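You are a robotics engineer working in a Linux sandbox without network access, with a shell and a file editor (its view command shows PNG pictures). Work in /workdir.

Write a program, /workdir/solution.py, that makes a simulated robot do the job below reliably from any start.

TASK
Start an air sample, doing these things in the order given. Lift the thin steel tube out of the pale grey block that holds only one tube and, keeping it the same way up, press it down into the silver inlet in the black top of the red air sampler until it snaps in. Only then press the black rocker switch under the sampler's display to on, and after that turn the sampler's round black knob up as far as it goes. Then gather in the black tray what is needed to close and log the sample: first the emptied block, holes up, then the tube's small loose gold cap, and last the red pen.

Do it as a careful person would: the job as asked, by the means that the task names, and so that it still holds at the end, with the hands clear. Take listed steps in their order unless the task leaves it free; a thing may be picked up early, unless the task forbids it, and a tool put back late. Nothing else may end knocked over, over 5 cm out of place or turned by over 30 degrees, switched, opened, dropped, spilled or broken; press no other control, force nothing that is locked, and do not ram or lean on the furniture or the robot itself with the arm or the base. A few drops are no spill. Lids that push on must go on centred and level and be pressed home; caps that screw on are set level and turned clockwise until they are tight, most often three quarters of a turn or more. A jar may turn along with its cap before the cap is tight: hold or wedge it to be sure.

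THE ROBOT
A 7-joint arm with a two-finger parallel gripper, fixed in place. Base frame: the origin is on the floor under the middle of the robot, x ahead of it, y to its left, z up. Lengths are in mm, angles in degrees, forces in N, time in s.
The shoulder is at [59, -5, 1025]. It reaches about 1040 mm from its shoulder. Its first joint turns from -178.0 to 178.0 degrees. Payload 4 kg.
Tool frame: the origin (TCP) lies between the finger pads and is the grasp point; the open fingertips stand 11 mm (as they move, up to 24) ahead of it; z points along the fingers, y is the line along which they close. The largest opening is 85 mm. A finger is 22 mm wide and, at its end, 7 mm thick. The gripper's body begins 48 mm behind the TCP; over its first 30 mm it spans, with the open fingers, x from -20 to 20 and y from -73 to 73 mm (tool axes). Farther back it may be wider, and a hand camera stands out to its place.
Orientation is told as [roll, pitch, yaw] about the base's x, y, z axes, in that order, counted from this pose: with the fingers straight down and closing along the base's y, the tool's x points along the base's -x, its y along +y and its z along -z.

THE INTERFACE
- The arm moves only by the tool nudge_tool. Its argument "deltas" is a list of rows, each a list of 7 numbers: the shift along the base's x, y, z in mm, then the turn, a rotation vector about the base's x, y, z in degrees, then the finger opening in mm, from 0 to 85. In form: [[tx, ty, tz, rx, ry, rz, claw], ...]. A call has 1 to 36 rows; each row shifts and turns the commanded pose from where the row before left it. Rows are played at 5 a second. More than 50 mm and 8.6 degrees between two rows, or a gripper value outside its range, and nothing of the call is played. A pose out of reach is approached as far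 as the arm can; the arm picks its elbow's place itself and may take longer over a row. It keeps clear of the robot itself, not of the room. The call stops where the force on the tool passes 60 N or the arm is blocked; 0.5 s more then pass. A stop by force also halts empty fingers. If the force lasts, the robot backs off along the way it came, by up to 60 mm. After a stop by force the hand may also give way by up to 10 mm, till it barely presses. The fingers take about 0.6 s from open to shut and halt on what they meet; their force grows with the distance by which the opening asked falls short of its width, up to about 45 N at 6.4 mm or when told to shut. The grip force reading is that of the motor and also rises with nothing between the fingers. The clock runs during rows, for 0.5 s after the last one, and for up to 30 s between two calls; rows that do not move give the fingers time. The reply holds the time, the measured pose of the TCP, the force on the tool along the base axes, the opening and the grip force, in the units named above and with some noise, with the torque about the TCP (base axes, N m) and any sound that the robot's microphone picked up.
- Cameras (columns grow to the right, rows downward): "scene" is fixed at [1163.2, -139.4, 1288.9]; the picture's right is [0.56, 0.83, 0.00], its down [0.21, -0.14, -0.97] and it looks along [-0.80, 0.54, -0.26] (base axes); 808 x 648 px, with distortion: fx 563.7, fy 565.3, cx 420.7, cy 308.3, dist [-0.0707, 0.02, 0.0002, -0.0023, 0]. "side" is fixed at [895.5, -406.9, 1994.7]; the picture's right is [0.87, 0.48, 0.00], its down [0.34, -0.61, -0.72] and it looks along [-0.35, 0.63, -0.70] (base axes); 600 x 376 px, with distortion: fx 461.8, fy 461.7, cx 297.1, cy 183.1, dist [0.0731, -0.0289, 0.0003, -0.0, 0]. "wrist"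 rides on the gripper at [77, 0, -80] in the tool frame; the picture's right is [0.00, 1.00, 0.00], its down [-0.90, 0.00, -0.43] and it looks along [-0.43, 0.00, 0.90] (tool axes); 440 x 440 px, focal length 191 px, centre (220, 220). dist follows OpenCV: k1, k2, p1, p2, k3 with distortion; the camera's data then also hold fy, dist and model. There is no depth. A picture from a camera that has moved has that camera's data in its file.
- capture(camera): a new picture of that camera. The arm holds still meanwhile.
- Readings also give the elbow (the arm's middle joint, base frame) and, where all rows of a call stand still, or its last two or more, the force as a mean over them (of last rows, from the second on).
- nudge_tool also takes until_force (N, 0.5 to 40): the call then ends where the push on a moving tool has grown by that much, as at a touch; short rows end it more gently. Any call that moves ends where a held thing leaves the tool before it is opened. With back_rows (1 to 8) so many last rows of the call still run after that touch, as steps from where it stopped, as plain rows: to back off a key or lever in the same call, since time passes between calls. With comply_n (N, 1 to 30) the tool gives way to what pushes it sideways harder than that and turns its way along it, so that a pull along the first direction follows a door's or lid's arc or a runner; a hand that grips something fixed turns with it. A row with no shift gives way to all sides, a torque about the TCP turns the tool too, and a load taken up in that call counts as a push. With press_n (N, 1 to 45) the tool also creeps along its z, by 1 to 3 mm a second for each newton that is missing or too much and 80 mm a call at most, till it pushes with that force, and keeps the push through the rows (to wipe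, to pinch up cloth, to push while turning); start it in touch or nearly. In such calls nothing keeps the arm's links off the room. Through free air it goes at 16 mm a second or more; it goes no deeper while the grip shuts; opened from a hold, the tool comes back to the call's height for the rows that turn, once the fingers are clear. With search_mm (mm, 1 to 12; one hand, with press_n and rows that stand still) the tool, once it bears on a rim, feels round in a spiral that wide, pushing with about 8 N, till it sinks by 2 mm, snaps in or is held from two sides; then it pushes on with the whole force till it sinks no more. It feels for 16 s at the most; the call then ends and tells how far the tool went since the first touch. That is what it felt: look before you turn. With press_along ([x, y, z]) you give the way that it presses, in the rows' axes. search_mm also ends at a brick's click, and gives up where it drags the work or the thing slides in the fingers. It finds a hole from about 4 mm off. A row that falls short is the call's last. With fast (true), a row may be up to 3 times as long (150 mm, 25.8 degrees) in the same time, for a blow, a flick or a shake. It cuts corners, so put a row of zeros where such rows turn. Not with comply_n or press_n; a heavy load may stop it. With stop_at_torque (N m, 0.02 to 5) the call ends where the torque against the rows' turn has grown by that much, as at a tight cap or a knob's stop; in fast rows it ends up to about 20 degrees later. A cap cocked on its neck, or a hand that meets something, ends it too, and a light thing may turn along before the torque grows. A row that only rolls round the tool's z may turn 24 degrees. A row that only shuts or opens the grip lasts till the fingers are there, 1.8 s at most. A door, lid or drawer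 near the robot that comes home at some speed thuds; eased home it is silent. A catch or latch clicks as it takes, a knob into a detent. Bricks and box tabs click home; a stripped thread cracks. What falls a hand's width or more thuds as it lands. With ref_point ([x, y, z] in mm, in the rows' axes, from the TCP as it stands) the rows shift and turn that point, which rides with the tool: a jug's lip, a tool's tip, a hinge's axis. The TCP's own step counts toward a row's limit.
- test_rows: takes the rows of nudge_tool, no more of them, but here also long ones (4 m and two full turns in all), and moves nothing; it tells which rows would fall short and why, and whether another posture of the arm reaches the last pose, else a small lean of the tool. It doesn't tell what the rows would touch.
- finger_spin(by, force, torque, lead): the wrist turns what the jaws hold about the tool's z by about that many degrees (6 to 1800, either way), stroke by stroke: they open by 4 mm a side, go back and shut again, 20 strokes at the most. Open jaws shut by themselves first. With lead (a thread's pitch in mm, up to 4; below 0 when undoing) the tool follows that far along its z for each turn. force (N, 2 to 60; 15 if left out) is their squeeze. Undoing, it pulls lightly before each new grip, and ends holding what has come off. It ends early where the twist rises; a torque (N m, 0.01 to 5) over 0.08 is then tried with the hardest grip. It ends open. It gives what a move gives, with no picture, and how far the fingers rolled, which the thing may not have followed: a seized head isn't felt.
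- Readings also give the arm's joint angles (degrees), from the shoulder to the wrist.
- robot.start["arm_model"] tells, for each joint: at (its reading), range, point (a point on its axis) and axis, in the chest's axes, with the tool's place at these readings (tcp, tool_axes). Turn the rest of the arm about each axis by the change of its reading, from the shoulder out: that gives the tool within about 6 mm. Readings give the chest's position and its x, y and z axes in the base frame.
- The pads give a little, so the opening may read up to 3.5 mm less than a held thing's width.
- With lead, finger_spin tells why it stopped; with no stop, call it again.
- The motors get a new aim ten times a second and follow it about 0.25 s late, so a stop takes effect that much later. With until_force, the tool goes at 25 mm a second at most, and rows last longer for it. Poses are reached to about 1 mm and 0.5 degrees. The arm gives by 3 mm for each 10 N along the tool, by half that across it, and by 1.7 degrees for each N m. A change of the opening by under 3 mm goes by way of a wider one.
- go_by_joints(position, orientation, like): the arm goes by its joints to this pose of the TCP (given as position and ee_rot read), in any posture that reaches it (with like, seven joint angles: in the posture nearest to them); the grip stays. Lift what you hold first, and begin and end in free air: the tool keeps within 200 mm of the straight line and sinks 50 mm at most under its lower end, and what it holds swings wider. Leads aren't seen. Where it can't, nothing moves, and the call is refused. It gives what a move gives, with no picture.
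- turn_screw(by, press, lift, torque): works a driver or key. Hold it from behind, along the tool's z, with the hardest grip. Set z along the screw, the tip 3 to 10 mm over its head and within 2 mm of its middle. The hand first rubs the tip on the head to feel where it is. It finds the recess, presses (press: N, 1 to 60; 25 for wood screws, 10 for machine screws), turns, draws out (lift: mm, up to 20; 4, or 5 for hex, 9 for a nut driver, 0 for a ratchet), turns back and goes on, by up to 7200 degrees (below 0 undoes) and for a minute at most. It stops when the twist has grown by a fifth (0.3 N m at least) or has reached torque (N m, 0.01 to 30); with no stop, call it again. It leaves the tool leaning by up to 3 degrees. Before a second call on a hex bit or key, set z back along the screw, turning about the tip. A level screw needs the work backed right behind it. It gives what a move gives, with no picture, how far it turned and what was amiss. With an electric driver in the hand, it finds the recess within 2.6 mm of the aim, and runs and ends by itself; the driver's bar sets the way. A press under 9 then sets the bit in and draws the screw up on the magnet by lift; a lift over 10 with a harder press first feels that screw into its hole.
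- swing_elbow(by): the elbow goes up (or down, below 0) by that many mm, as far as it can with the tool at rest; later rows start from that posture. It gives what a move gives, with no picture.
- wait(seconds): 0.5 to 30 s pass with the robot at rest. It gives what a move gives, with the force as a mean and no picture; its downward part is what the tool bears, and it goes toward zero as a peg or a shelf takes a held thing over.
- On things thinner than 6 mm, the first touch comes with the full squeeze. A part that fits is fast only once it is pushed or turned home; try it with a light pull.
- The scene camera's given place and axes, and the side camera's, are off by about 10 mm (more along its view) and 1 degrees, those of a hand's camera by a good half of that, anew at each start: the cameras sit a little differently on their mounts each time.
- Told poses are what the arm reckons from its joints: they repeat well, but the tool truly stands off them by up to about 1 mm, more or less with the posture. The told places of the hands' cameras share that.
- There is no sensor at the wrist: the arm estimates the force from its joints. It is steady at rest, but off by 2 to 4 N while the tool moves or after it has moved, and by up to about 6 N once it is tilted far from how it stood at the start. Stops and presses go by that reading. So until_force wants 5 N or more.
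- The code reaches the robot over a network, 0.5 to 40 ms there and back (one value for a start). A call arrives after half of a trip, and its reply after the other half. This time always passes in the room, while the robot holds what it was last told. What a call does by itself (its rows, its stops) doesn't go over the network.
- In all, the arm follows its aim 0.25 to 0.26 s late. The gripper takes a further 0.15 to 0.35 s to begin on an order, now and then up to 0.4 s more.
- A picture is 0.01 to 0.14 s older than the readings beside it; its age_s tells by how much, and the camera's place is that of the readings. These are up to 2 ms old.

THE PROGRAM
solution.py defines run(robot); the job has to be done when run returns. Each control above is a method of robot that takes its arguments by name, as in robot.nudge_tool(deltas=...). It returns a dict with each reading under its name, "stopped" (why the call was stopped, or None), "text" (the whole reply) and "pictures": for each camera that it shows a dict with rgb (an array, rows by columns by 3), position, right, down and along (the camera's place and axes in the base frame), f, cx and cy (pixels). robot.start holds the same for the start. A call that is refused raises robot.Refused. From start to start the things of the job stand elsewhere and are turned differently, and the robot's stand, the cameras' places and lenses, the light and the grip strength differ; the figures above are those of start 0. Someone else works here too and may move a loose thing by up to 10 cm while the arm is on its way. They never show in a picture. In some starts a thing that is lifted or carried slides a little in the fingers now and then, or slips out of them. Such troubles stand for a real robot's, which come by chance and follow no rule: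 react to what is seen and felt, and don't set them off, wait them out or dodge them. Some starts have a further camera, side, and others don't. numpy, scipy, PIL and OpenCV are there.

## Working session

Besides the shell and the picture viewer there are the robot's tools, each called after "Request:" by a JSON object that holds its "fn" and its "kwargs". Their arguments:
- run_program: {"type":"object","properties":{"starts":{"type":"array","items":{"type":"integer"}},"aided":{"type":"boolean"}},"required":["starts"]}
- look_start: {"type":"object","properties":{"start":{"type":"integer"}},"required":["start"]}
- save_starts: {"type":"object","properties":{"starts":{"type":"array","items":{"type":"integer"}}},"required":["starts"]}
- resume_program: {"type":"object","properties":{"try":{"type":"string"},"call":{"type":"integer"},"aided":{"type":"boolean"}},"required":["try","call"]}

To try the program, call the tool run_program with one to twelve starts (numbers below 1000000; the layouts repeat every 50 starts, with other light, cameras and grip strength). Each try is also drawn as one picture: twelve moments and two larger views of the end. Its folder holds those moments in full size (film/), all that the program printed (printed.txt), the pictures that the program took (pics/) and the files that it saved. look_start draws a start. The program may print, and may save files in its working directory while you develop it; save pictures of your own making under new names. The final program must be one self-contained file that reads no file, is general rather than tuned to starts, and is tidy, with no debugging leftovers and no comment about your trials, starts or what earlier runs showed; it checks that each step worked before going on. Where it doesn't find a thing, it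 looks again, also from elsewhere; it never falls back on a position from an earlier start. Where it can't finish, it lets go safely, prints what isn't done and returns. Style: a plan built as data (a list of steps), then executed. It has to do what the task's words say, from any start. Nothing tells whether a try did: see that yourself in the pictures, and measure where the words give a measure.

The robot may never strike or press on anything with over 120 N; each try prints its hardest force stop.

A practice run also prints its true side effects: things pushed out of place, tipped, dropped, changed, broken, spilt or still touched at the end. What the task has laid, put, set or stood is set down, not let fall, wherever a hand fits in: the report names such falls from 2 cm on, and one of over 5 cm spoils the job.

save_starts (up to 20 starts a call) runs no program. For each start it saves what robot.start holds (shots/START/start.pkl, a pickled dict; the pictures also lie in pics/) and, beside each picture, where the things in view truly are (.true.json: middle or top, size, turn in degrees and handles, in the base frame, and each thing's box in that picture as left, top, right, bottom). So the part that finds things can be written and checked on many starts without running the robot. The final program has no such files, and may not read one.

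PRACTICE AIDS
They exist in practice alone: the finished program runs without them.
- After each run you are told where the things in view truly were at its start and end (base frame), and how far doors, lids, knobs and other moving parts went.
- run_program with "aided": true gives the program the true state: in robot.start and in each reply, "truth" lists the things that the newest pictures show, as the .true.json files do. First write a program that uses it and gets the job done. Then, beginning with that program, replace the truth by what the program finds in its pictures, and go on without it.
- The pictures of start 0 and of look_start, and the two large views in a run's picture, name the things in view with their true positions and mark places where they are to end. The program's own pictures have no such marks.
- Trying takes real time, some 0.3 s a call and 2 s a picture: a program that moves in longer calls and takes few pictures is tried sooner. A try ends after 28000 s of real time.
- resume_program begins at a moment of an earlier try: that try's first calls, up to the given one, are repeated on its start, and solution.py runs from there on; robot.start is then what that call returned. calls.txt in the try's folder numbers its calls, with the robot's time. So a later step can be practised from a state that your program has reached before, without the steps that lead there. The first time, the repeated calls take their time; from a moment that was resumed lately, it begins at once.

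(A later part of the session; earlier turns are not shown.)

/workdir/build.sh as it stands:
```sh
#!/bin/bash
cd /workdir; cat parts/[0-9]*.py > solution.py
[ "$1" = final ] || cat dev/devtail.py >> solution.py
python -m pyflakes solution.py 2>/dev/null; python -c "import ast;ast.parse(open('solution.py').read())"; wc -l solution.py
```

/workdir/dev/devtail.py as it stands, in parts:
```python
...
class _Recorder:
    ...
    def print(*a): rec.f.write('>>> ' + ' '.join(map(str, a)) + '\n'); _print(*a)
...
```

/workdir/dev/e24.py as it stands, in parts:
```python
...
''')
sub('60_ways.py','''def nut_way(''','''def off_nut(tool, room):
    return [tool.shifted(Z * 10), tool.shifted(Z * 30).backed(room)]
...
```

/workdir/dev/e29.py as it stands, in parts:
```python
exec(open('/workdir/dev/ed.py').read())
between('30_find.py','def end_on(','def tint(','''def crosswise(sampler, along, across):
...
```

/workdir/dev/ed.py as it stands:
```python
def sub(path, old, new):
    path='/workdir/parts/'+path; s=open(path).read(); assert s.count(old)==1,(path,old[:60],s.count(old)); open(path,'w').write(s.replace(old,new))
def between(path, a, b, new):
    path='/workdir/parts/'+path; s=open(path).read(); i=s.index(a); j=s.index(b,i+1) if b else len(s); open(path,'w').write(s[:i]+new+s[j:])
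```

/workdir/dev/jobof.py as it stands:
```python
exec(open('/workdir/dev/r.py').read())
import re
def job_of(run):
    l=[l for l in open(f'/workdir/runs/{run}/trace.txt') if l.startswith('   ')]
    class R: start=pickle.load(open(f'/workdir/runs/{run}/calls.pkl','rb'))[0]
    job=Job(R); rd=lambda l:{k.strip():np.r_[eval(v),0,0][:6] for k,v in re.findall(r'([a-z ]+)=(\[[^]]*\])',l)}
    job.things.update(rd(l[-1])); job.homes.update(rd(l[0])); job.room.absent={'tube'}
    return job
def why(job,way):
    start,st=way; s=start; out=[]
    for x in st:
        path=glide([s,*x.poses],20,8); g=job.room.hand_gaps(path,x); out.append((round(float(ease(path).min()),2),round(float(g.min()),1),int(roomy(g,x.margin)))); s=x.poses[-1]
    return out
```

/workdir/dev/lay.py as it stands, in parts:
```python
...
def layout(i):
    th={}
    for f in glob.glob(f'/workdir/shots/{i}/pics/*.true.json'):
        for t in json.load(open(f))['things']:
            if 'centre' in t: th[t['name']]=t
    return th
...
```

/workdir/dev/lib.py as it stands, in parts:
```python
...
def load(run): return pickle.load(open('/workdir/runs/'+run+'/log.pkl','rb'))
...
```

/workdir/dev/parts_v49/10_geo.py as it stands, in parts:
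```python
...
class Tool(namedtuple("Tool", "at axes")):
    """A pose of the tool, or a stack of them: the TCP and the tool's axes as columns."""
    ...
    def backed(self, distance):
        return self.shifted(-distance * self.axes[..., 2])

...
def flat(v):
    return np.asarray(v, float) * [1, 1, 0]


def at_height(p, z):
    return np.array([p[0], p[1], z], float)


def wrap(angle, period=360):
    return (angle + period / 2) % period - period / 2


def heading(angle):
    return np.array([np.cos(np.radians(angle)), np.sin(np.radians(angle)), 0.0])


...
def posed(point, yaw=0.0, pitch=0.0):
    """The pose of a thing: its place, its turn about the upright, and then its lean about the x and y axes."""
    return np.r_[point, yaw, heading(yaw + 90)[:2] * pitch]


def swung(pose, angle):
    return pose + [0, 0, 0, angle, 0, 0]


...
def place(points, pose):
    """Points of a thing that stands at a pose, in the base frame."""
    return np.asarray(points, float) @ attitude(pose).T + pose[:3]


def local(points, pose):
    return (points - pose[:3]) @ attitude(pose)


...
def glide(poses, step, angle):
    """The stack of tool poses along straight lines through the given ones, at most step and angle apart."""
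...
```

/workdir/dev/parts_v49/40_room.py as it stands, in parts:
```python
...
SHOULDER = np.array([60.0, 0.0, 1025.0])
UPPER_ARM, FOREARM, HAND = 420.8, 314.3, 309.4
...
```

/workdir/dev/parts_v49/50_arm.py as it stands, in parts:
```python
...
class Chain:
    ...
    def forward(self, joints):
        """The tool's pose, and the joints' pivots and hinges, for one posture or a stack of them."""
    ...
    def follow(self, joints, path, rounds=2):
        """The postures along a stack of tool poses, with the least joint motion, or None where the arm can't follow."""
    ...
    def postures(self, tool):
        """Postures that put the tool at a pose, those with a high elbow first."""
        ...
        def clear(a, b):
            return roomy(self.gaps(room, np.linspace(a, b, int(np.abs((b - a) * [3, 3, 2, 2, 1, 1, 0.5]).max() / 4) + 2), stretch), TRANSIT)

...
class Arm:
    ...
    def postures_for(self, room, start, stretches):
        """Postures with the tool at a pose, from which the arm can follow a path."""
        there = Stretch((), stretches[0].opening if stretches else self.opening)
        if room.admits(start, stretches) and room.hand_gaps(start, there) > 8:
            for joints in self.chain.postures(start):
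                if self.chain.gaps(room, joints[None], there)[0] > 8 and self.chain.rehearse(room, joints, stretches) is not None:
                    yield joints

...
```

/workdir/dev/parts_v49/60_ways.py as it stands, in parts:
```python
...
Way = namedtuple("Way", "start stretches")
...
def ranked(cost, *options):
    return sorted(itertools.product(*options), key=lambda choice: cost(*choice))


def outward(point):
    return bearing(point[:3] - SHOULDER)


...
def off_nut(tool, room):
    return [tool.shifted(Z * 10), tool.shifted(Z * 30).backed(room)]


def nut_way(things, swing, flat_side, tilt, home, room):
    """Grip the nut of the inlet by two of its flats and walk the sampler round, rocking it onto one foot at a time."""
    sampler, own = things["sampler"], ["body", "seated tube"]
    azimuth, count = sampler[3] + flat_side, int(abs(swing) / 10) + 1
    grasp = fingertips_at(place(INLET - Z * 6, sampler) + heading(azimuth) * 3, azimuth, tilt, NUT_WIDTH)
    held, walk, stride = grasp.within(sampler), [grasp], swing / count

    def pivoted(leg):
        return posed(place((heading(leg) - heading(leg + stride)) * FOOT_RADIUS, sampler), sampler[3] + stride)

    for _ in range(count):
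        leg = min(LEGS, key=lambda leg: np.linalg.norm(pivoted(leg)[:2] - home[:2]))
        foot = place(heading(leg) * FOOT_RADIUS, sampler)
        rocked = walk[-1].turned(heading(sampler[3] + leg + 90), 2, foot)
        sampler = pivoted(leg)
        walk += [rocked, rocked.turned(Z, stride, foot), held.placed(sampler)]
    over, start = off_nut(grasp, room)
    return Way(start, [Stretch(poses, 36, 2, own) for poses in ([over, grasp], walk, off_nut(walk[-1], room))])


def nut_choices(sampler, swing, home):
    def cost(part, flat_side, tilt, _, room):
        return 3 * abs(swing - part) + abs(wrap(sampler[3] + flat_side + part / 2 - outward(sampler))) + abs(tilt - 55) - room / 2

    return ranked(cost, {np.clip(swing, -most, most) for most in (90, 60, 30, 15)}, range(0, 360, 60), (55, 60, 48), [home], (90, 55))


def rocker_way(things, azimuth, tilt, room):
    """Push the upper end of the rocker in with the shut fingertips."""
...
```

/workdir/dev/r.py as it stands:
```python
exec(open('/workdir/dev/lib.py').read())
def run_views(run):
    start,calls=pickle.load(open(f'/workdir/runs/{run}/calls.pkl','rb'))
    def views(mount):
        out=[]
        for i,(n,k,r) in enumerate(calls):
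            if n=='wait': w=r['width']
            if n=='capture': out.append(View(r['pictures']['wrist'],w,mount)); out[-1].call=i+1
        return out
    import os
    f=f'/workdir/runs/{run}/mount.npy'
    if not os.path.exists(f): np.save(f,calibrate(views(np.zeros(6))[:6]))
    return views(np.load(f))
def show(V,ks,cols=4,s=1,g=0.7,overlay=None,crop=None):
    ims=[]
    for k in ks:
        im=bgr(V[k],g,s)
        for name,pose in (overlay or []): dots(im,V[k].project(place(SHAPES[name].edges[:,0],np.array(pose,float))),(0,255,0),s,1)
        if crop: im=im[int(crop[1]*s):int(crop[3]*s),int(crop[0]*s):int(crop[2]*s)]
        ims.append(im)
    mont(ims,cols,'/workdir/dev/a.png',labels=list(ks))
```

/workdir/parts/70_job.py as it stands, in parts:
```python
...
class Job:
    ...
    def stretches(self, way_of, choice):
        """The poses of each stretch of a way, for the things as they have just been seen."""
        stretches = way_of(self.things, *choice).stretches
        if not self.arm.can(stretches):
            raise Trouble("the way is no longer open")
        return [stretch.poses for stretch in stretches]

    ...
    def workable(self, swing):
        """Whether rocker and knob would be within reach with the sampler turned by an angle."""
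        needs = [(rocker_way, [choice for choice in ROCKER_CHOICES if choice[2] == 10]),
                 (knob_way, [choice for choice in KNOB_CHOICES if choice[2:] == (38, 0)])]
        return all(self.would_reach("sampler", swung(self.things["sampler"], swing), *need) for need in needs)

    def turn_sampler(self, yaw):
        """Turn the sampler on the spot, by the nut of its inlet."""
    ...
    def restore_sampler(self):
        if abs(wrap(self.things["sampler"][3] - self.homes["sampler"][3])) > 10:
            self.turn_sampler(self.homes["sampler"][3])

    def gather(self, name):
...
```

```bash
cd /workdir; cat > dev/t96.py <<'E'
exec(open('/workdir/dev/jobof.py').read())
job=job_of('049_start281')
job.things.update(sampler=posed([527,665,852],220),tray=posed([530,268,852],-41),block=posed([272,625,852],-110),cap=posed([297,481,852]),pen=posed([340,385,852],-128))
job.homes['sampler']=posed([517.7,663.9,852],149)
s=job.things['sampler']; ch=job.arm.chain; room=job.room
for c in [(-15,180,55),(-60,240,68)]:
    way=nut_way(job.things,*c,job.homes['sampler'],90)
    j=next(ch.postures(way.start))
    j=ch.follow(j,glide([ch.forward(j)[0],*way.stretches[0].poses],14,4))[-1]
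    path=glide([ch.forward(j)[0],*way.stretches[1].poses],14,4)
    for at,axes in list(zip(*path))[:14]:
        t=Tool(at,axes); p=ch.follow(j,Tool(at[None],axes[None]))
        q=ch.follow(j,glide([ch.forward(j)[0],t],3,1))
        print(at.round(0),round(np.linalg.norm(t.backed(HAND).at-SHOULDER)),None if p is None else p[0].round(0),None if q is None else q[-1].round(0))
        if q is None: break
        j=q[-1]
E
python dev/t96.py
```

```text
[ 519.  658. 1215.] 671 [ 62.  36.   0.  49.  25.  45. -31.] [ 62.  36.   0.  49.  25.  45. -31.]
[ 519.  658. 1215.] 671 [ 62.  36.   0.  49.  25.  45. -31.] [ 62.  36.   0.  49.  25.  45. -31.]
[ 525.  669. 1218.] 693 [ 61.  40.  -1.  39.  23.  52. -28.] [ 61.  40.  -1.  39.  23.  52. -28.]
[ 521.  673. 1218.] 700 [ 64.  42.   2.  36.  25.  55. -32.] [ 64.  42.   2.  36.  25.  55. -32.]
[ 516.  676. 1218.] 708 [ 67.  44.   4.  32.  27.  60. -36.] [ 67.  44.   4.  32.  27.  60. -36.]
[ 508.  666. 1215.] 686 None [ 68.  39.   6.  43.  29.  52. -41.]
[ 496.  668. 1218.] 679 [ 71.  38.   8.  46.  31.  51. -44.] [ 71.  38.   8.  46.  31.  51. -44.]
[ 494.  663. 1218.] 685 [ 73.  40.  10.  43.  33.  54. -47.] [ 73.  40.  10.  43.  33.  54. -47.]
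[ 493.  659. 1218.] 691 [ 74.  41.  12.  41.  33.  58. -50.] [ 74.  41.  12.  41.  34.  58. -50.]
[ 505.  656. 1215.] 694 [ 72.  42.  10.  39.  31.  59. -48.] [ 72.  42.  10.  39.  31.  59. -48.]
[ 530.  650. 1211.] 704 [ 35.  50.   0.  34. -64.  69.  74.] [ 35.  50.   0.  34. -64.  69.  74.]
[ 530.  650. 1211.] 704 [ 35.  50.   0.  34. -64.  69.  74.] [ 35.  50.   0.  34. -64.  69.  74.]
[ 536.  661. 1215.] 723 None [ 36.  55.   2.  21. -62.  74.  65.]
[ 532.  663. 1215.] 710 None [ 37.  51.   2.  31. -62.  68.  68.]
[ 528.  665. 1215.] 697 [ 38.  47.   2.  37. -62.  63.  69.] [ 38.  47.   2.  37. -62.  63.  69.]
[ 524.  667. 1215.] 685 [ 40.  45.   3.  43. -62.  59.  70.] [ 40.  45.   3.  43. -62.  59.  70.]
[ 516.  657. 1211.] 666 None [ 39.  42.   1.  51. -65.  55.  77.]
[ 504.  659. 1214.] 658 [ 40.  40.   1.  54. -65.  53.  79.] [ 40.  40.   1.  54. -65.  53.  79.]
[ 502.  655. 1214.] 645 [ 41.  37.   1.  58. -65.  49.  79.] [ 41.  37.   1.  58. -65.  49.  79.]
[ 501.  652. 1214.] 633 [ 42.  35.   1.  62. -66.  45.  79.] [ 42.  35.   1.  62. -66.  45.  79.]
[ 499.  648. 1214.] 622 [ 43.  33.   2.  65. -66.  41.  79.] [ 43.  33.   2.  65. -66.  41.  79.]
[ 511.  644. 1211.] 627 [ 41.  34.   1.  64. -67.  43.  78.] [ 41.  34.   1.  64. -67.  43.  78.]
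[ 514.  632. 1214.] 617 [ 39.  34.  -1.  67. -71.  43.  83.] [ 39.  34.  -1.  67. -71.  43.  83.]
[ 517.  633. 1214.] 611 [ 40.  33.  -0.  68. -71.  39.  82.] [ 40.  33.  -0.  68. -71.  39.  82.]
```

```bash
cd /workdir; python - <<'E'
import json,glob,numpy as np,re
rows=[]
for k in range(40):
    for f in glob.glob(f'/workdir/shots/{k}/pics/*scene*.true.json')[:1]:
        t=json.load(open(f))
        it=t if isinstance(t,list) else t.get('things',t)
        for x in (it if isinstance(it,list) else []):
            if x.get('name')=='air sampler': rows.append((k,x))
print(rows[:1])
E
cat dev/lay.py | head -30; ls shots/0 shots/0/pics
```

```text
[(0, {'name': 'air sampler', 'centre': [541.0, 667.0, 1025.0], 'size': [198.0, 169.0, 346.0], 'yaw': -21.0, 'tilt': 0, 'foot_top_z': [852.0, 1198.0], 'box': [517, 207, 645, 416]})]
import json, glob, numpy as np
def layout(i):
    th={}
    for f in glob.glob(f'/workdir/shots/{i}/pics/*.true.json'):
        for t in json.load(open(f))['things']:
            if 'centre' in t: th[t['name']]=t
    return th
def sampler_pose(th):
    s=th['air sampler']; a=np.radians(s['yaw']); c=np.array(s['centre'])+15.3*np.array([np.sin(a),-np.cos(a),0]); return np.array([c[0],c[1],852,s['yaw']])
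shots/0:
pics
start.pkl

shots/0/pics:
000_scene.json
000_scene.png
000_scene.true.json
000_side.json
000_side.png
000_side.true.json
000_wrist.json
000_wrist.png
000_wrist.true.json
```

```bash
cd /workdir; python - <<'E'
import sys; sys.path.insert(0,'dev')
import lay,numpy as np,json,glob
R=[]
for k in range(40):
    th=lay.layout(k); s=th['air sampler']; a=np.radians(s['yaw'])
    c=np.array(s['centre'])+15.3*np.array([np.sin(a),-np.cos(a),0])
    r=np.hypot(c[0]-60,c[1]); o=np.degrees(np.arctan2(c[1],c[0]-60))
    R.append((round(r),k,round(o),round((s['yaw']-90-o+360)%360-180)))
print(sorted(R))
E
sed -n '/def turn_sampler/,/# The steps/p' parts/70_job.py >/dev/null; cat dev/mock.py | head -60
```

```text
[(602, 14, 55, 159), (605, 37, 14, 0), (622, 28, 16, 92), (630, 25, 14, 169), (632, 30, 14, 103), (636, 9, 64, -55), (636, 18, 63, -113), (639, 4, 51, -164), (656, 29, 61, 144), (664, 26, 59, -101), (674, 32, 17, -93), (683, 13, 54, -119), (689, 19, 65, 87), (691, 33, 61, 108), (693, 3, 59, -174), (695, 10, 65, 135), (698, 20, 64, 65), (699, 38, 13, 140), (700, 12, 53, 56), (707, 34, 9, 3), (718, 21, 62, 129), (720, 6, 54, 85), (725, 22, 60, 69), (729, 17, 57, -98), (740, 5, 61, -140), (740, 8, 64, 53), (742, 31, 59, -157), (746, 16, 63, -6), (749, 39, 15, -119), (751, 35, 61, 93), (754, 7, 55, -46), (772, 27, 60, 33), (785, 2, 58, 52), (785, 23, 59, 107), (803, 1, 55, -126), (803, 24, 66, 71), (807, 36, 56, 50), (808, 0, 54, 15), (827, 15, 64, -108), (852, 11, 62, 10)]
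exec(open('/workdir/dev/t12.py').read().split('if __name__')[0])
class Mock:
    """kinematic stand-in for the robot"""
    class Refused(Exception): pass
    def __init__(s,i):
        s.start=pickle.load(open(f'/workdir/shots/{i}/start.pkl','rb')); s.ch=Chain(s.start); s.q=np.array(s.start['joint angles'],float); s.log=[]
    def rep(s):
        t=s.ch.forward(s.q)[0]
        return {'position':t.at,'ee_rot':Rotation.from_matrix(t.axes@FINGERS_DOWN).as_euler('xyz',degrees=True),'joint angles':s.q,'width':85,'stopped':None,'text':''}
    def nudge_tool(s,deltas,**k):
        for r in deltas:
            t=s.ch.forward(s.q)[0]; n=Tool(t.at+r[:3],turn(np.array(r[3:6]),1)@t.axes)
            p=s.ch.follow(s.q,glide([t,n],14,4),3)
            if p is None: break
            s.q=p[-1]
        return s.rep()
    def test_rows(s,deltas): return {'text':''}
    def go_by_joints(s,position,orientation,like): s.q=np.array(like); s.log.append('J'); return s.rep()
def world(i):
    T=lay.layout(i); th={n:true_pose(T,n) for n in ('sampler','block','cap','pen','tray')}
    th['pen'][:3]-=heading(th['pen'][3])*21.6
    th['tube']=np.r_[place(TUBE_FOOT,th['block']),0]; th['inlet']=th['sampler'].copy()
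    return th
def setup(i):
    r=Mock(i); room=Room(world(i)); arm=Arm(r,room); r.q=next(arm.chain.postures(Tool(np.array([460,50,1280.]),aim(5,58)))); arm.note(r.rep()); arm.told=arm.tool
    return r,room,arm
def first(arm,way_of,choices,run=True):
    t=time.time(); arm.robot.log.clear()
    for k,c in enumerate(choices):
        w=way_of(arm.room.things,*c); arm.opening=w.stretches[0].opening
        if arm.go(*w):
            for st in w.stretches: arm.move(*st.poses)
            return w,f'{k}:{c} {"".join(arm.robot.log)} {time.time()-t:.1f}s'.replace(', ',',')
    return None,f'NONE {time.time()-t:.0f}s'
def why(room,way):
    start=way.start; out=[f'start e{ease(start):.2f} g{room.hand_gaps(start,way.stretches[0]._replace(touching=())):.1f}']
    for st in way.stretches:
        p=glide([start,*st.poses],20,8); start=st.poses[-1]; g=room.hand_gaps(p,st); k=g.argmin(); t=Tool(p.at[k],p.axes[k])
        parts=[n for n in SOLIDS if n not in st.touching and room.hand_gaps(t,st._replace(touching=[*st.touching,n]))>g[k]+.01]
        out.append(f'e{ease(p).min():.2f} g{g.min():.1f}{parts}{"" if roomy(g,st.margin) else "!"}')
    return ' | '.join(out)
```

```bash
cd /workdir; cat > dev/t97.py <<'E'
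exec(open('/workdir/dev/jobof.py').read())
job=job_of('049_start281'); rng=np.random.default_rng(int(sys.argv[1]))
def setup(R,o,rel):
    s=posed(at_height(SHOULDER+heading(o)*R,852),o+90+rel+180)
    at=lambda r,a,yaw=0: posed(at_height(SHOULDER+heading(o+a)*r,852),yaw)
    job.things.update(sampler=s,tray=at(R*0.7,-38,30),block=at(R*0.88,24,50),cap=at(R*.68,10),pen=at(R*.6,0,40)); job.homes.clear(); job.homes['sampler']=s
def turn_to(yaw,log):
    for n in range(10):
        s=job.things['sampler']
        if abs(wrap(yaw-s[3]))<10: return True
        for c in nut_choices(s,wrap(yaw-s[3]),job.homes['sampler']):
            way=nut_way(job.things,*c)
            if any(True for _ in job.arm.postures_for(job.room,*way)): break
        else: log.append('NOWAY'); return False
        log.append(f'{c[0]:.0f}@{c[2]}')
        g,e=way.stretches[0].poses[-1],way.stretches[1].poses[-1]
        t=swung(s,c[0]*rng.uniform(.9,1)); job.things['sampler']=t+posed(flat(e.at-place(local(g.at,s),swung(s,c[0]))))+posed(flat(rng.normal(0,3,3)))
    log.append('MANY'); return False
for R in eval(sys.argv[2]):
    for rel in eval(sys.argv[3]):
        setup(R,58,rel); log=[]; t=time.time()
        swings=(w for w in sorted(range(-120,121,12),key=abs) if job.workable(w-6) and job.workable(w+6))
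        w=next(swings,None)
        if w is None: print(R,rel,'UNREACHABLE',flush=True); continue
        if not w: continue
        ok=turn_to(job.things['sampler'][3]+w+15*np.sign(w),log); log.append('|')
        ok=ok and turn_to(job.homes['sampler'][3],log)
        print(R,rel,w,' '.join(log),'' if ok else '<<<<<<',round(np.linalg.norm((job.things['sampler']-job.homes['sampler'])[:2])),f'{time.time()-t:.0f}s',flush=True)
E
(timeout 570 python dev/t97.py 0 "(770,830)" "range(-80,81,16)" > /tmp/a0 2>&1 & timeout 570 python dev/t97.py 1 "(805,855)" "range(-80,81,16)" > /tmp/a1 2>&1; wait); cat /tmp/a0 /tmp/a1
```

```text
(no output)
```

```bash
cd /workdir; sed -i 's/o+90+rel+180/o+90+rel/' dev/t97.py; (timeout 570 python dev/t97.py 0 "(770,830)" "range(-80,81,16)" > /tmp/a0 2>&1 & timeout 570 python dev/t97.py 1 "(805,855)" "range(-80,81,16)" > /tmp/a1 2>&1; wait); cat /tmp/a0 /tmp/a1
```

```text
770 -80 -12 -27@55 | 26@55  7 1s
770 -64 -24 -39@55 | 37@55  9 1s
770 -48 -48 -63@55 | 62@55  3 2s
770 -32 -60 -30@55 -46@55 | 60@60 19@55  9 2s
770 -16 -72 -60@60 -30@55 | 30@55 30@60 28@55  8 2s
770 0 72 60@55 31@60 | -30@55 -57@55  3 2s
770 16 60 60@60 15@55 | -15@55 -30@60 -30@55  9 2s
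770 32 36 30@48 21@55 | -30@55 -22@48  6 1s
770 48 24 39@55 | -30@55  7 1s
770 64 12 27@55 | -27@55  10 0s
830 -80 -24 -39@55 | 37@55  7 2s
830 -64 -36 -51@60 | 48@55  13 2s
830 -48 -48 NOWAY | <<<<<< 0 2s
830 -32 -72 -15@55 NOWAY | <<<<<< 15 3s
830 -16 -84 NOWAY | <<<<<< 0 3s
830 0 84 60@60 43@60 | -15@55 -15@55 -15@60 -54@55  2 3s
830 16 60 30@55 NOWAY | <<<<<< 11 1s
830 32 48 15@55 NOWAY | <<<<<< 4 1s
830 48 36 NOWAY | <<<<<< 0 1s
830 64 12 27@60 | -26@60  2 1s
805 -80 -24 -39@55 | 37@55  4 2s
805 -64 -36 -51@55 | 49@55  14 2s
805 -48 -48 -63@60 | 58@60  10 2s
805 -32 -72 -15@55 -72@60 | 60@60 22@55  11 3s
805 -16 -84 -15@48 -30@55 -56@55 | 60@55 39@55  6 3s
805 0 72 60@55 33@55 | -15@55 -60@60 -13@55  5 2s
805 16 60 30@55 15@55 34@55 | -30@55 -46@55  11 2s
805 32 48 15@55 NOWAY | <<<<<< 9 2s
805 48 24 39@60 | -30@55  4 1s
805 64 12 27@55 | -26@55  9 1s
855 -80 -24 -39@60 | 38@60  9 2s
855 -64 -36 -51@60 | 15@60 15@55 18@60  8 3s
855 -48 -60 NOWAY | <<<<<< 0 2s
855 -32 -72 NOWAY | <<<<<< 0 2s
855 -16 -84 -15@55 NOWAY | <<<<<< 12 3s
855 0 84 NOWAY | <<<<<< 0 2s
855 16 72 30@55 NOWAY | <<<<<< 11 1s
855 32 48 15@55 NOWAY | <<<<<< 11 1s
855 48 36 NOWAY | <<<<<< 0 1s
855 64 24 39@60 | -38@60  11 1s
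```

```bash
cd /workdir; cat > dev/e30.py <<'E'
exec(open('/workdir/dev/ed.py').read())
sub('60_ways.py','''    over, start = off_nut(grasp, room)
    return Way(start,''','''    walk, (over, start) = list(map(Tool, *glide(walk, 5, 2))), off_nut(grasp, room)
    return Way(start,''')
sub('60_ways.py','''    return ranked(cost, {np.clip(swing, -most, most) for most in (90, 60, 30, 15)}, range(0, 360, 60), (55, 60, 48), [home], (90, 55))''',
'''    parts = {np.clip(swing, -most, most) for most in (90, 60, 45, 30, 20, 12)}
    return ranked(cost, parts, range(0, 360, 60), (55, 60, 48, 67), [home], (90, 55))''')
E
python dev/e30.py;  (timeout 570 python dev/t97.py 0 "(770,830,875)" "range(-80,81,16)" > /tmp/a0 2>&1 & timeout 570 python dev/t97.py 1 "(805,855)" "range(-80,81,16)" > /tmp/a1 2>&1; wait); cat /tmp/a0 /tmp/a1
```

```text
770 -80 -12 -27@55 | 26@55  7 1s
770 -64 -24 -39@55 | 37@55  9 1s
770 -48 -48 -63@55 | 62@55  3 2s
770 -32 -60 -45@67 -32@55 | 60@60 19@55  9 2s
770 -16 -72 -60@60 -30@55 | 60@67 31@55  10 2s
770 0 72 60@55 30@55 | -45@67 -43@55  15 2s
770 16 60 60@60 18@55 | -45@60 -32@55  5 1s
770 32 36 51@67 | -51@67  6 1s
770 48 24 39@55 | -39@55  3 1s
770 64 12 27@55 | -25@55  8 0s
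830 -80 -24 -39@55 | 38@55  9 2s
830 -64 -36 -51@60 | 51@55  6 2s
830 -48 -48 -63@67 | 45@55 18@67  15 2s
830 -32 -72 -30@60 -60@60 | 60@60 30@55  10 3s
830 -16 -84 -45@55 -58@60 | 60@67 40@55  6 3s
830 0 84 60@60 40@60 | -45@67 -54@60  10 3s
830 16 60 60@67 18@55 | -30@55 -45@55  5 2s
830 32 48 30@60 36@60 | -45@67 -19@55  10 2s
830 48 36 30@67 22@55 | -49@67  9 1s
830 64 12 27@60 | -26@55  19 1s
875 -80 -24 -39@67 | 37@67  6 2s
875 -64 -48 -45@67 -12@67 | 55@67  2 2s
875 -48 -60 -12@67 -60@67 | 45@60 NOWAY <<<<<< 17 3s
875 -32 -72 -20@60 NOWAY | <<<<<< 4 4s
875 -16 -96 -45@67 -60@67 | 60@67 NOWAY <<<<<< 6 4s
875 0 84 60@67 NOWAY | <<<<<< 10 2s
875 16 72 45@67 42@67 | -30@60 -12@67 -44@67  4 2s
875 32 60 30@67 45@67 | -45@67 -27@67  6 2s
875 48 36 12@67 39@67 | -30@60 -12@67  9 2s
875 64 24 39@67 | -36@67  6 1s
875 80 12 27@60 | -27@60  11 0s
805 -80 -24 -39@55 | 37@55  4 2s
805 -64 -36 -51@55 | 49@55  14 2s
805 -48 -48 -63@60 | 58@60  10 2s
805 -32 -72 -45@67 -42@55 | 60@55 25@55  12 3s
805 -16 -84 -60@67 -40@55 | 60@60 38@55  7 3s
805 0 72 60@55 28@55 | -30@55 -56@55  6 2s
805 16 60 60@67 18@55 | -45@67 -33@55  2 2s
805 32 48 45@67 21@55 | -45@67 -18@55  4 1s
805 48 24 39@60 | -36@67  2 1s
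805 64 12 27@55 | -26@55  9 1s
855 -80 -24 -39@60 | 38@60  9 2s
855 -64 -36 -51@60 | 48@60  13 2s
855 -48 -60 -20@67 -55@67 | 60@67 13@60  8 3s
855 -32 -72 -30@67 -57@67 | 60@67 28@60  7 3s
855 -16 -84 -45@60 -57@67 | 45@60 20@67 35@55  11 3s
855 0 84 60@67 43@67 | -30@60 -12@67 -56@67  12 4s
855 16 72 45@60 44@67 | -45@67 -42@67  2 2s
855 32 48 30@60 36@60 | -30@60 -32@60  2 2s
855 48 36 20@67 32@60 | -45@67  10 1s
855 64 24 39@60 | -35@67  5 1s
```

```bash
cd /workdir; cat > dev/e31.py <<'E'
exec(open('/workdir/dev/ed.py').read())
between('60_ways.py','def nut_choices(','def rocker_way(','''def nut_choices(sampler, swing, home):
    """The choices that turn the sampler by a swing or a part of it; the flattest grip is for when it stands far off."""
    drawbacks = {55: 0, 60: 5, 48: 7, 67: 100}

    def cost(part, flat_side, tilt, _, room):
        return 3 * abs(swing - part) + abs(wrap(sampler[3] + flat_side + part / 2 - outward(sampler))) + drawbacks[tilt] - room / 2

    return ranked(cost, {np.clip(swing, -most, most) for most in (90, 60, 45, 30, 20, 12)}, range(0, 360, 60), drawbacks, [home], (90, 55))


''')
between('70_job.py','    def restore_sampler(','    def gather(','''    def restore_sampler(self):
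        def askew():
            return abs(wrap(self.things["sampler"][3] - self.homes["sampler"][3]))

        try:
            if askew() > 10:
                self.turn_sampler(self.homes["sampler"][3])
        except NoWay:
            if askew() > 24:
                raise

''')
E
python dev/e31.py; awk 'length>140' parts/*;  (timeout 570 python dev/t97.py 2 "(740,785,830)" "range(-76,81,13)" > /tmp/a0 2>&1 & timeout 570 python dev/t97.py 3 "(812,855)" "range(-76,81,9)" > /tmp/a1 2>&1; wait); cat /tmp/a0 /tmp/a1; ./build.sh
```

```text
740 -76 -12 -27@55 | 25@55  3 1s
740 -63 -24 -39@55 | 36@55  6 2s
740 -50 -36 -51@55 | 51@55  6 2s
740 -37 -48 -63@60 | 59@60  5 2s
740 -24 -60 -45@55 -31@55 | 60@60 14@55  7 2s
740 -11 -72 -60@55 -32@55 | 60@60 29@55  9 2s
740 2 72 60@55 28@55 | -45@60 -43@55  9 2s
740 15 60 60@55 19@55 | -45@55 -29@55  7 1s
740 28 48 45@55 22@55 | -45@55 -21@55  4 1s
740 41 36 51@60 | -51@60  11 1s
740 54 24 39@55 | -38@55  3 1s
785 -76 -24 -39@55 | 39@55  7 1s
785 -63 -36 -51@55 | 46@55  9 2s
785 -50 -48 -63@55 | 57@55  7 2s
785 -37 -60 -30@55 -47@55 | 60@60 17@55  5 2s
785 -24 -72 -45@55 -45@55 | 60@60 26@55  11 2s
785 -11 -84 -60@60 -40@55 | 60@60 44@55  8 2s
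785 2 72 60@55 32@55 | -30@55 -57@55  7 2s
785 15 60 45@55 33@55 | -45@60 -33@55  9 1s
785 28 48 45@60 20@55 | -45@60 -18@55  6 1s
785 41 36 30@60 23@55 | -30@55 -20@55  12 1s
785 54 24 39@55 | -35@55  8 1s
785 67 12 27@55 | -25@55  8 0s
830 -76 -24 -39@55 | 37@55  8 1s
830 -63 -36 -51@60 | 48@55  12 2s
830 -50 -48 -63@67 | 60@60  8 3s
830 -37 -60 -20@55 -56@67 | 45@55 12@60 17@55  6 3s
830 -24 -72 -30@60 -58@60 | 45@55 45@60  9 3s
830 -11 -96 -45@55 -68@67 | 60@60 50@55  9 3s
830 2 84 60@60 41@55 | -45@60 -54@60  8 2s
830 15 72 45@60 42@60 | -30@55 -56@67  16 2s
830 28 48 30@55 35@67 | -30@60 -32@60  3 2s
830 41 36 20@55 32@55 | -30@60 -20@55  9 1s
830 54 24 39@60 | -30@55  5 1s
830 67 12 27@55 | -27@55  13 1s
812 -76 -24 -39@55 | 35@55  14 2s
812 -67 -36 -51@55 | 50@55  8 2s
812 -58 -48 -63@55 | 58@55  17 2s
812 -49 -48 -63@60 | 62@60  5 2s
812 -40 -60 -20@55 -55@55 | 60@55 16@55  8 3s
812 -31 -72 -30@60 -59@55 | 60@60 26@55  7 3s
812 -22 -84 -45@55 -58@55 | 60@60 38@55  9 3s
812 -13 -84 -45@55 -57@55 | 60@60 43@55  10 3s
812 -4 84 60@60 44@60 | -45@60 -54@55  10 3s
812 5 72 60@55 31@55 | -30@55 -57@60  6 2s
812 14 60 45@55 32@60 | -30@60 -45@55  7 2s
812 23 60 45@60 33@55 | -45@60 -30@55  5 1s
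812 32 48 30@55 35@55 | -30@55 -32@55  15 1s
812 41 36 20@55 32@55 | -30@55 -22@60  6 1s
812 50 24 39@60 | -37@60  6 1s
812 59 24 39@55 | -35@55  7 1s
812 68 12 27@55 | -25@55  3 0s
855 -76 -24 -39@60 | 36@55  8 2s
855 -67 -36 -51@60 | 50@60  6 2s
855 -58 -48 -63@67 | 58@60  15 2s
855 -49 -60 -12@67 -45@60 -12@60 | 45@60 12@60 13@67  9 4s
855 -40 -60 -20@60 -55@60 | 45@60 28@67  7 3s
855 -31 -72 -20@55 -20@67 -45@60 | 45@60 12@67 25@60  4 4s
855 -22 -84 -30@60 -12@67 -59@67 | 45@60 12@60 43@67  5 5s
855 -13 -96 -45@60 -69@67 | 60@60 52@67  2 3s
855 -4 84 60@67 39@67 | -20@55 -12@60 -68@67  12 4s
855 5 84 45@60 12@60 46@67 | -30@55 -20@67 -49@60  12 4s
855 14 72 45@60 44@67 | -30@55 -12@67 -43@67  13 3s
855 23 60 30@60 12@67 36@60 | -30@60 -43@67  8 3s
855 32 48 30@60 35@67 | -20@55 -12@60 -31@67  5 2s
855 41 48 20@60 43@60 | -30@60 -12@60 -19@67  9 2s
855 50 36 20@67 32@55 | -30@55 -20@67  5 2s
855 59 24 39@60 | -38@60  9 1s
855 68 12 27@60 | -25@60  6 1s
855 77 12 27@60 | -26@55  8 0s
1804 solution.py
```

```bash
cd /workdir; cat >> solution.py <<'E'


_nut_choices = nut_choices
def nut_choices(sampler, swing, home):
    return sorted(_nut_choices(sampler, swing, home), key=lambda c: c[2] != 67)
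E
```

```text
(no output)
```

Request:
{"fn": "run_program", "kwargs": {"starts": [48,45,31,39], "aided": true}}

```text
start 48: the program ran to its end; ended at 688 s after 345 calls; force stops 0; side effects: none; picture: runs/051_start48/film.png
truly, at the start (base frame, mm): air sampler middle [510.0, 651.0, 1025.0], turned 149.0 degrees; sampler switch middle [601.0, 703.0, 1026.0], turned to -11.0 degrees (shut -11.0, open 11.0); flow knob middle [525.0, 752.0, 1026.0], turned to -0.0 degrees (shut 0.0, open 180.0); tube block middle [272.0, 625.0, 867.0], turned -110.0 degrees; black tray top [530.0, 268.0, 854.0], turned -41.0 degrees; tube cap middle [297.0, 481.0, 858.0], turned -45.0 degrees; pen middle [327.0, 368.0, 857.0], turned -128.0 degrees; black tray middle [530.0, 268.0, 877.0], turned -41.0 degrees
truly, at the end (base frame, mm): air sampler middle [504.0, 640.0, 1025.0], turned 150.0 degrees; sampler switch middle [593.0, 693.0, 1027.0], turned to 11.0 degrees (shut -11.0, open 11.0); flow knob middle [517.0, 741.0, 1026.0], turned to 180.0 degrees (shut 0.0, open 180.0); tube block middle [509.0, 243.0, 871.0], turned -40.0 degrees; black tray top [530.0, 268.0, 854.0], turned -41.0 degrees; tube cap middle [460.0, 326.0, 862.0], turned -73.0 degrees; pen middle [555.0, 299.0, 861.0], turned 139.0 degrees
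truly, parts that move: sampler switch turns from -11 (shut) to 11 (open) degrees: -11 at the start, -11 to 11 on the way, 11 at the end; flow knob turns from 0 (shut) to 180 (open) degrees: -0 at the start, -0 to 180 on the way, 180 at the end; lab balance tare button slides from 0 (shut) to 2 (open) mm: -0 at the start, -0 to -0 on the way, -0 at the end
The job is done.

start 45: the program ran to its end; ended at 540 s after 295 calls; force stops 0; side effects: none; picture: runs/051_start45/film.png
truly, at the start (base frame, mm): air sampler middle [343.0, 711.0, 1025.0], turned 86.0 degrees; sampler switch middle [430.0, 654.0, 1026.0], turned to -11.0 degrees (shut -11.0, open 11.0); flow knob middle [439.0, 744.0, 1026.0], turned to -0.0 degrees (shut 0.0, open 180.0); tube block middle [1.0, 781.0, 867.0], turned 78.0 degrees; black tray top [503.0, 147.0, 854.0], turned 148.0 degrees; tube cap middle [191.0, 516.0, 858.0], turned -45.0 degrees; pen middle [304.0, 438.0, 857.0], turned -125.0 degrees; black tray middle [503.0, 147.0, 877.0], turned 148.0 degrees
truly, at the end (base frame, mm): air sampler middle [339.0, 717.0, 1025.0], turned 85.0 degrees; sampler switch middle [425.0, 659.0, 1027.0], turned to 11.0 degrees (shut -11.0, open 11.0); flow knob middle [436.0, 749.0, 1026.0], turned to 180.0 degrees (shut 0.0, open 180.0); tube block middle [488.0, 122.0, 871.0], turned -31.0 degrees; black tray top [503.0, 147.0, 854.0], turned 148.0 degrees; tube cap middle [428.0, 196.0, 862.0], turned -71.0 degrees; pen middle [524.0, 181.0, 861.0], turned 148.0 degrees
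truly, parts that move: sampler switch turns from -11 (shut) to 11 (open) degrees: -11 at the start, -11 to 11 on the way, 11 at the end; flow knob turns from 0 (shut) to 180 (open) degrees: -0 at the start, -0 to 180 on the way, 180 at the end; record drawer slides from 0 (shut) to 360 (open) mm: 0 at the start, 0 to 0 on the way, 0 at the end; sample drawer slides from 0 (shut) to 360 (open) mm: 0 at the start, 0 to 0 on the way, 0 at the end; lab balance tare button slides from 0 (shut) to 2 (open) mm: -0 at the start, -0 to -0 on the way, -0 at the end; lab balance side door slides from 0 (shut) to 108 (open) mm: 0 at the start, 0 to 0 on the way, 0 at the end; safety drawer slides from 0 (shut) to 360 (open) mm: 0 at the start, 0 to 0 on the way, 0 at the end
The job is done.

start 31: the program ran to its end; ended at 617 s after 319 calls; force stops 0; side effects: none; picture: runs/051_start31/film.png
truly, at the start (base frame, mm): air sampler middle [445.0, 618.0, 1025.0], turned 172.0 degrees; sampler switch middle [507.0, 702.0, 1026.0], turned to -11.0 degrees (shut -11.0, open 11.0); flow knob middle [418.0, 717.0, 1026.0], turned to -0.0 degrees (shut 0.0, open 180.0); tube block middle [65.0, 697.0, 867.0], turned 23.0 degrees; black tray top [602.0, 161.0, 854.0], turned 43.0 degrees; tube cap middle [226.0, 481.0, 858.0], turned -45.0 degrees; pen middle [304.0, 457.0, 857.0], turned 74.0 degrees; black tray middle [602.0, 161.0, 877.0], turned 43.0 degrees
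truly, at the end (base frame, mm): air sampler middle [437.0, 617.0, 1025.0], turned 172.0 degrees; sampler switch middle [499.0, 701.0, 1027.0], turned to 11.0 degrees (shut -11.0, open 11.0); flow knob middle [410.0, 716.0, 1026.0], turned to 180.0 degrees (shut 0.0, open 180.0); tube block middle [643.0, 202.0, 871.0], turned -47.0 degrees; black tray top [602.0, 161.0, 854.0], turned 43.0 degrees; pen middle [594.0, 151.0, 861.0], turned 133.0 degrees
truly, parts that move: sampler switch turns from -11 (shut) to 11 (open) degrees: -11 at the start, -11 to 11 on the way, 11 at the end; flow knob turns from 0 (shut) to 180 (open) degrees: -0 at the start, -0 to 180 on the way, 180 at the end; lab balance side door slides from 0 (shut) to 108 (open) mm: 0 at the start, 0 to 0 on the way, 0 at the end
press the tube into the inlet: stopped in row 17: the held thing left the tool; the commanded pose is now the measured one
The job is done.

start 39: the program ran to its end; ended at 477 s after 246 calls; force stops 0; side effects: none; picture: runs/051_start39/film.png
truly, at the start (base frame, mm): air sampler middle [780.0, 177.0, 1025.0], turned 166.0 degrees; sampler switch middle [851.0, 253.0, 1026.0], turned to -11.0 degrees (shut -11.0, open 11.0); flow knob middle [764.0, 278.0, 1026.0], turned to -0.0 degrees (shut 0.0, open 180.0); tube block middle [526.0, 504.0, 867.0], turned 15.0 degrees; black tray top [478.0, -136.0, 854.0], turned 9.0 degrees; tube cap middle [500.0, 180.0, 858.0], turned -90.0 degrees; pen middle [540.0, 61.0, 857.0], turned -176.0 degrees; black tray middle [478.0, -136.0, 877.0], turned 9.0 degrees; petri dish middle [690.0, -140.0, 859.0], turned -90.0 degrees
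truly, at the end (base frame, mm): air sampler middle [774.0, 178.0, 1025.0], turned 166.0 degrees; sampler switch middle [844.0, 255.0, 1027.0], turned to 11.0 degrees (shut -11.0, open 11.0); flow knob middle [758.0, 279.0, 1026.0], turned to 179.9 degrees (shut 0.0, open 180.0); tube block middle [536.0, -124.0, 871.0], turned -81.0 degrees; black tray top [478.0, -136.0, 854.0], turned 9.0 degrees; tube cap middle [389.0, -148.0, 862.0], turned -78.0 degrees; pen middle [465.0, -137.0, 861.0], turned 99.0 degrees; black tray middle [478.0, -136.0, 877.0], turned 9.0 degrees
truly, parts that move: sampler switch turns from -11 (shut) to 11 (open) degrees: -11 at the start, -11 to 11 on the way, 11 at the end; flow knob turns from 0 (shut) to 180 (open) degrees: -0 at the start, -0 to 180 on the way, 179.9 at the end; lab balance tare button slides from 0 (shut) to 2 (open) mm: -0 at the start, -0 to -0 on the way, -0 at the end; lab balance side door slides from 0 (shut) to 108 (open) mm: 0 at the start, 0 to 0 on the way, 0 at the end
The job is done.
```

```bash
cd /workdir; for s in 48 45; do grep -A10 -E "^-- nut_way" runs/051_start$s/trace.txt | grep -E "nut_way|nudge" | sed 's/array.*//; s/ q=\[[^]]*\]//' | cut -c1-150; echo; done | head -70; ./build.sh
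```

```text
-- nut_way (np.float64(60.0), 240, 67, 
60 nudge 20 t=99.5 p=[504.3, 657.0, 1221.3] F=[-2.7, 1.2, 0.3] T=[-0.23, 0.07, -0.06] w=36.5  
61 nudge 12 t=102.5 p=[504.3, 656.6, 1208.6] F=[-1.7, 1.5, 4.8] T=[-0.24, -0.16, 0.2] w=36.1  
62 nudge 1 t=103.2 p=[504.4, 656.7, 1208.7] F=[-2.0, 1.4, 2.4] T=[-0.32, 0.15, 0.01] w=36.5  
63 nudge 2 t=104.5 p=[504.4, 656.6, 1209.4] F=[-2.2, 2.0, 2.8] T=[-0.42, 0.12, -0.04] w=15.6  
64 nudge 36 t=112.2 p=[517.5, 646.9, 1209.5] F=[1.3, 6.7, 1.9] T=[-0.07, -0.29, -0.25] w=15.6  
65 nudge 36 t=120.0 p=[518.8, 661.7, 1209.9] F=[-6.7, -0.6, 2.4] T=[-0.66, 0.01, -0.16] w=15.6  
66 nudge 36 t=127.7 p=[511.1, 645.5, 1210.7] F=[4.7, 0.9, 0.7] T=[-0.1, 0.0, 0.07] w=15.6  
67 nudge 12 t=130.6 p=[518.9, 659.6, 1209.6] F=[1.0, 6.7, 4.1] T=[-0.29, -0.13, 0.3] w=15.6  
68 nudge 2 t=132.5 p=[519.1, 659.8, 1209.5] F=[-1.1, 2.3, 1.1] T=[-0.38, -0.14, 0.15] w=36.5  
-- nut_way (np.float64(27.83218998267921), 180, 67, 
93 nudge 20 t=175.5 p=[507.0, 667.5, 1219.4] F=[-4.3, 2.2, 0.5] T=[-0.24, -0.04, -0.26] w=36.5  
94 nudge 12 t=178.4 p=[506.3, 667.0, 1208.9] F=[-2.0, 0.8, 2.8] T=[-0.28, 0.32, 0.08] w=36.5  stopped in row 12: the force on the tool changed by as m
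95 nudge 1 t=179.2 p=[507.6, 667.7, 1208.8] F=[-2.6, 0.9, 2.3] T=[-0.29, 0.28, 0.09] w=36.5  
96 nudge 2 t=180.7 p=[506.6, 668.5, 1209.4] F=[-3.7, 1.7, 1.2] T=[-0.21, -0.05, -0.07] w=15.6  
97 nudge 36 t=188.4 p=[508.1, 648.5, 1213.3] F=[0.0, 4.7, 5.8] T=[-0.27, 0.31, -0.14] w=15.2  
98 nudge 16 t=192.1 p=[506.8, 663.7, 1213.0] F=[-4.1, 6.3, 4.6] T=[-0.3, -0.11, -0.55] w=15.6  
99 nudge 2 t=194.3 p=[507.2, 664.7, 1212.5] F=[-2.9, 2.9, 1.5] T=[-0.35, -0.01, -0.3] w=36.1  
100 nudge 12 t=197.4 p=[461.7, 593.3, 1274.2] F=[-1.9, 0.4, -0.3] T=[0.03, -0.08, 0.0] w=36.1  
-- nut_way (np.float64(-45.0), 180, 67, 
222 nudge 20 t=425.6 p=[501.0, 662.0, 1221.2] F=[-3.7, 0.7, 0.7] T=[-0.11, 0.0, -0.19] w=36.5  
223 nudge 12 t=428.5 p=[501.1, 661.7, 1208.8] F=[-4.0, 3.2, 4.9] T=[-0.26, -0.19, -0.41] w=36.5  
224 nudge 1 t=429.3 p=[501.1, 661.8, 1208.9] F=[-3.6, 1.8, 1.8] T=[-0.31, -0.1, -0.27] w=36.5  
225 nudge 2 t=432.1 p=[500.9, 661.7, 1209.4] F=[-5.4, -1.7, 2.8] T=[-0.43, 0.0, -0.31] w=15.6  
226 nudge 36 t=439.9 p=[512.3, 656.4, 1209.7] F=[-2.9, -0.9, 1.1] T=[-0.21, -0.02, -0.33] w=15.6  
227 nudge 36 t=447.6 p=[497.1, 656.7, 1209.4] F=[-4.5, 6.5, 1.6] T=[-0.42, 0.07, -0.12] w=15.6  
228 nudge 14 t=450.9 p=[511.5, 660.2, 1209.5] F=[-3.4, -1.6, 0.0] T=[-0.34, -0.06, 0.06] w=15.6  
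229 nudge 2 t=452.2 p=[511.4, 662.4, 1208.8] F=[-3.0, 1.2, 0.3] T=[-0.2, -0.13, 0.02] w=36.5  
230 nudge 12 t=455.2 p=[428.9, 651.5, 1273.4] F=[-2.7, 0.0, -0.5] T=[-0.06, 0.03, 0.21] w=36.5  
-- nut_way (np.float64(-39.35272151236046), 240, 67, 
252 nudge 20 t=500.7 p=[521.0, 647.8, 1220.3] F=[-4.3, 2.5, 1.0] T=[-0.29, -0.26, -0.39] w=36.5  
253 nudge 12 t=503.8 p=[520.5, 646.8, 1208.9] F=[-1.6, 4.0, 2.2] T=[-0.26, -0.1, -0.15] w=36.5  stopped in row 12: the force on the tool changed by as
254 nudge 1 t=504.5 p=[522.8, 648.0, 1209.1] F=[-2.6, 4.5, 2.1] T=[-0.57, -0.11, -0.35] w=36.5  
255 nudge 2 t=505.9 p=[522.2, 648.3, 1209.5] F=[-2.4, 3.6, 2.5] T=[-0.39, -0.05, -0.36] w=15.6  
256 nudge 36 t=513.6 p=[507.5, 657.0, 1210.9] F=[-6.1, 2.7, 0.8] T=[-0.51, -0.01, -0.02] w=15.6  
257 nudge 36 t=521.3 p=[499.6, 646.8, 1209.8] F=[-5.5, -0.6, 0.8] T=[-0.42, 0.17, -0.28] w=15.6  
258 nudge 2 t=522.2 p=[499.4, 645.9, 1209.7] F=[-5.8, 3.2, 2.6] T=[-0.44, 0.16, -0.08] w=15.6  
259 nudge 2 t=523.6 p=[501.6, 643.8, 1209.8] F=[-2.3, 0.4, 0.0] T=[-0.04, -0.07, -0.07] w=36.5  
260 nudge 12 t=526.5 p=[428.1, 603.9, 1275.0] F=[-2.0, 1.1, 1.5] T=[-0.15, 0.18, 0.01] w=36.5  

-- nut_way (np.float64(-30.0), 0, 67, 
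78 nudge 20 t=124.8 p=[356.8, 694.5, 1220.5] F=[-0.1, 1.7, 1.8] T=[-0.52, -0.13, 0.06] w=36.3  
79 nudge 12 t=128.0 p=[356.3, 694.2, 1208.4] F=[0.6, 1.3, 4.6] T=[-0.76, 0.13, 0.13] w=36.8  stopped in row 12: the force on the tool changed by as mu
80 nudge 1 t=128.7 p=[357.7, 695.0, 1208.6] F=[0.2, 1.5, 4.1] T=[-0.76, 0.1, 0.06] w=36.8  
81 nudge 2 t=129.9 p=[356.7, 695.0, 1209.2] F=[-1.3, 1.2, 4.9] T=[-0.69, 0.18, 0.19] w=15.5  
82 nudge 36 t=137.7 p=[361.2, 691.2, 1210.7] F=[-4.2, -0.9, 1.5] T=[-0.74, 0.01, 0.01] w=15.5  
83 nudge 29 t=144.1 p=[341.5, 693.4, 1209.6] F=[-2.1, 5.2, 3.9] T=[-0.75, 0.23, 0.04] w=15.5  
84 nudge 2 t=145.3 p=[343.8, 691.7, 1209.2] F=[0.4, 0.6, 1.1] T=[-0.24, 0.12, 0.15] w=36.3  
85 nudge 12 t=148.7 p=[296.3, 624.2, 1274.2] F=[0.5, 1.1, 3.2] T=[-0.54, 0.27, 0.07] w=36.3  
-- nut_way (np.float64(30.154042991558867), 0, 67, 
217 nudge 20 t=386.5 p=[341.3, 692.9, 1220.4] F=[2.4, 0.2, 1.1] T=[-0.22, 0.23, 0.29] w=35.9  
218 nudge 12 t=389.4 p=[341.6, 692.6, 1208.2] F=[2.7, 2.1, 6.2] T=[-0.36, 0.34, 0.32] w=35.9  
219 nudge 1 t=390.1 p=[341.7, 692.7, 1208.3] F=[2.2, 1.6, 2.9] T=[-0.41, 0.38, 0.31] w=36.3  
220 nudge 2 t=391.8 p=[341.4, 692.5, 1208.9] F=[2.0, 1.8, 2.4] T=[-0.4, 0.25, 0.2] w=15.5  
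221 nudge 36 t=399.5 p=[357.5, 685.4, 1209.8] F=[1.3, 9.1, 0.8] T=[-0.69, 0.24, 0.21] w=15.5  
222 nudge 29 t=405.8 p=[352.5, 699.9, 1209.2] F=[0.1, 3.7, 3.5] T=[-0.74, 0.08, 0.39] w=15.5  
223 nudge 2 t=406.9 p=[354.4, 698.7, 1208.8] F=[0.8, 0.7, 3.8] T=[-0.75, -0.04, 0.41] w=36.3  
224 nudge 12 t=410.0 p=[347.9, 615.7, 1273.7] F=[1.1, 1.9, 1.7] T=[-0.6, -0.05, 0.0] w=36.3  

1804 solution.py
```

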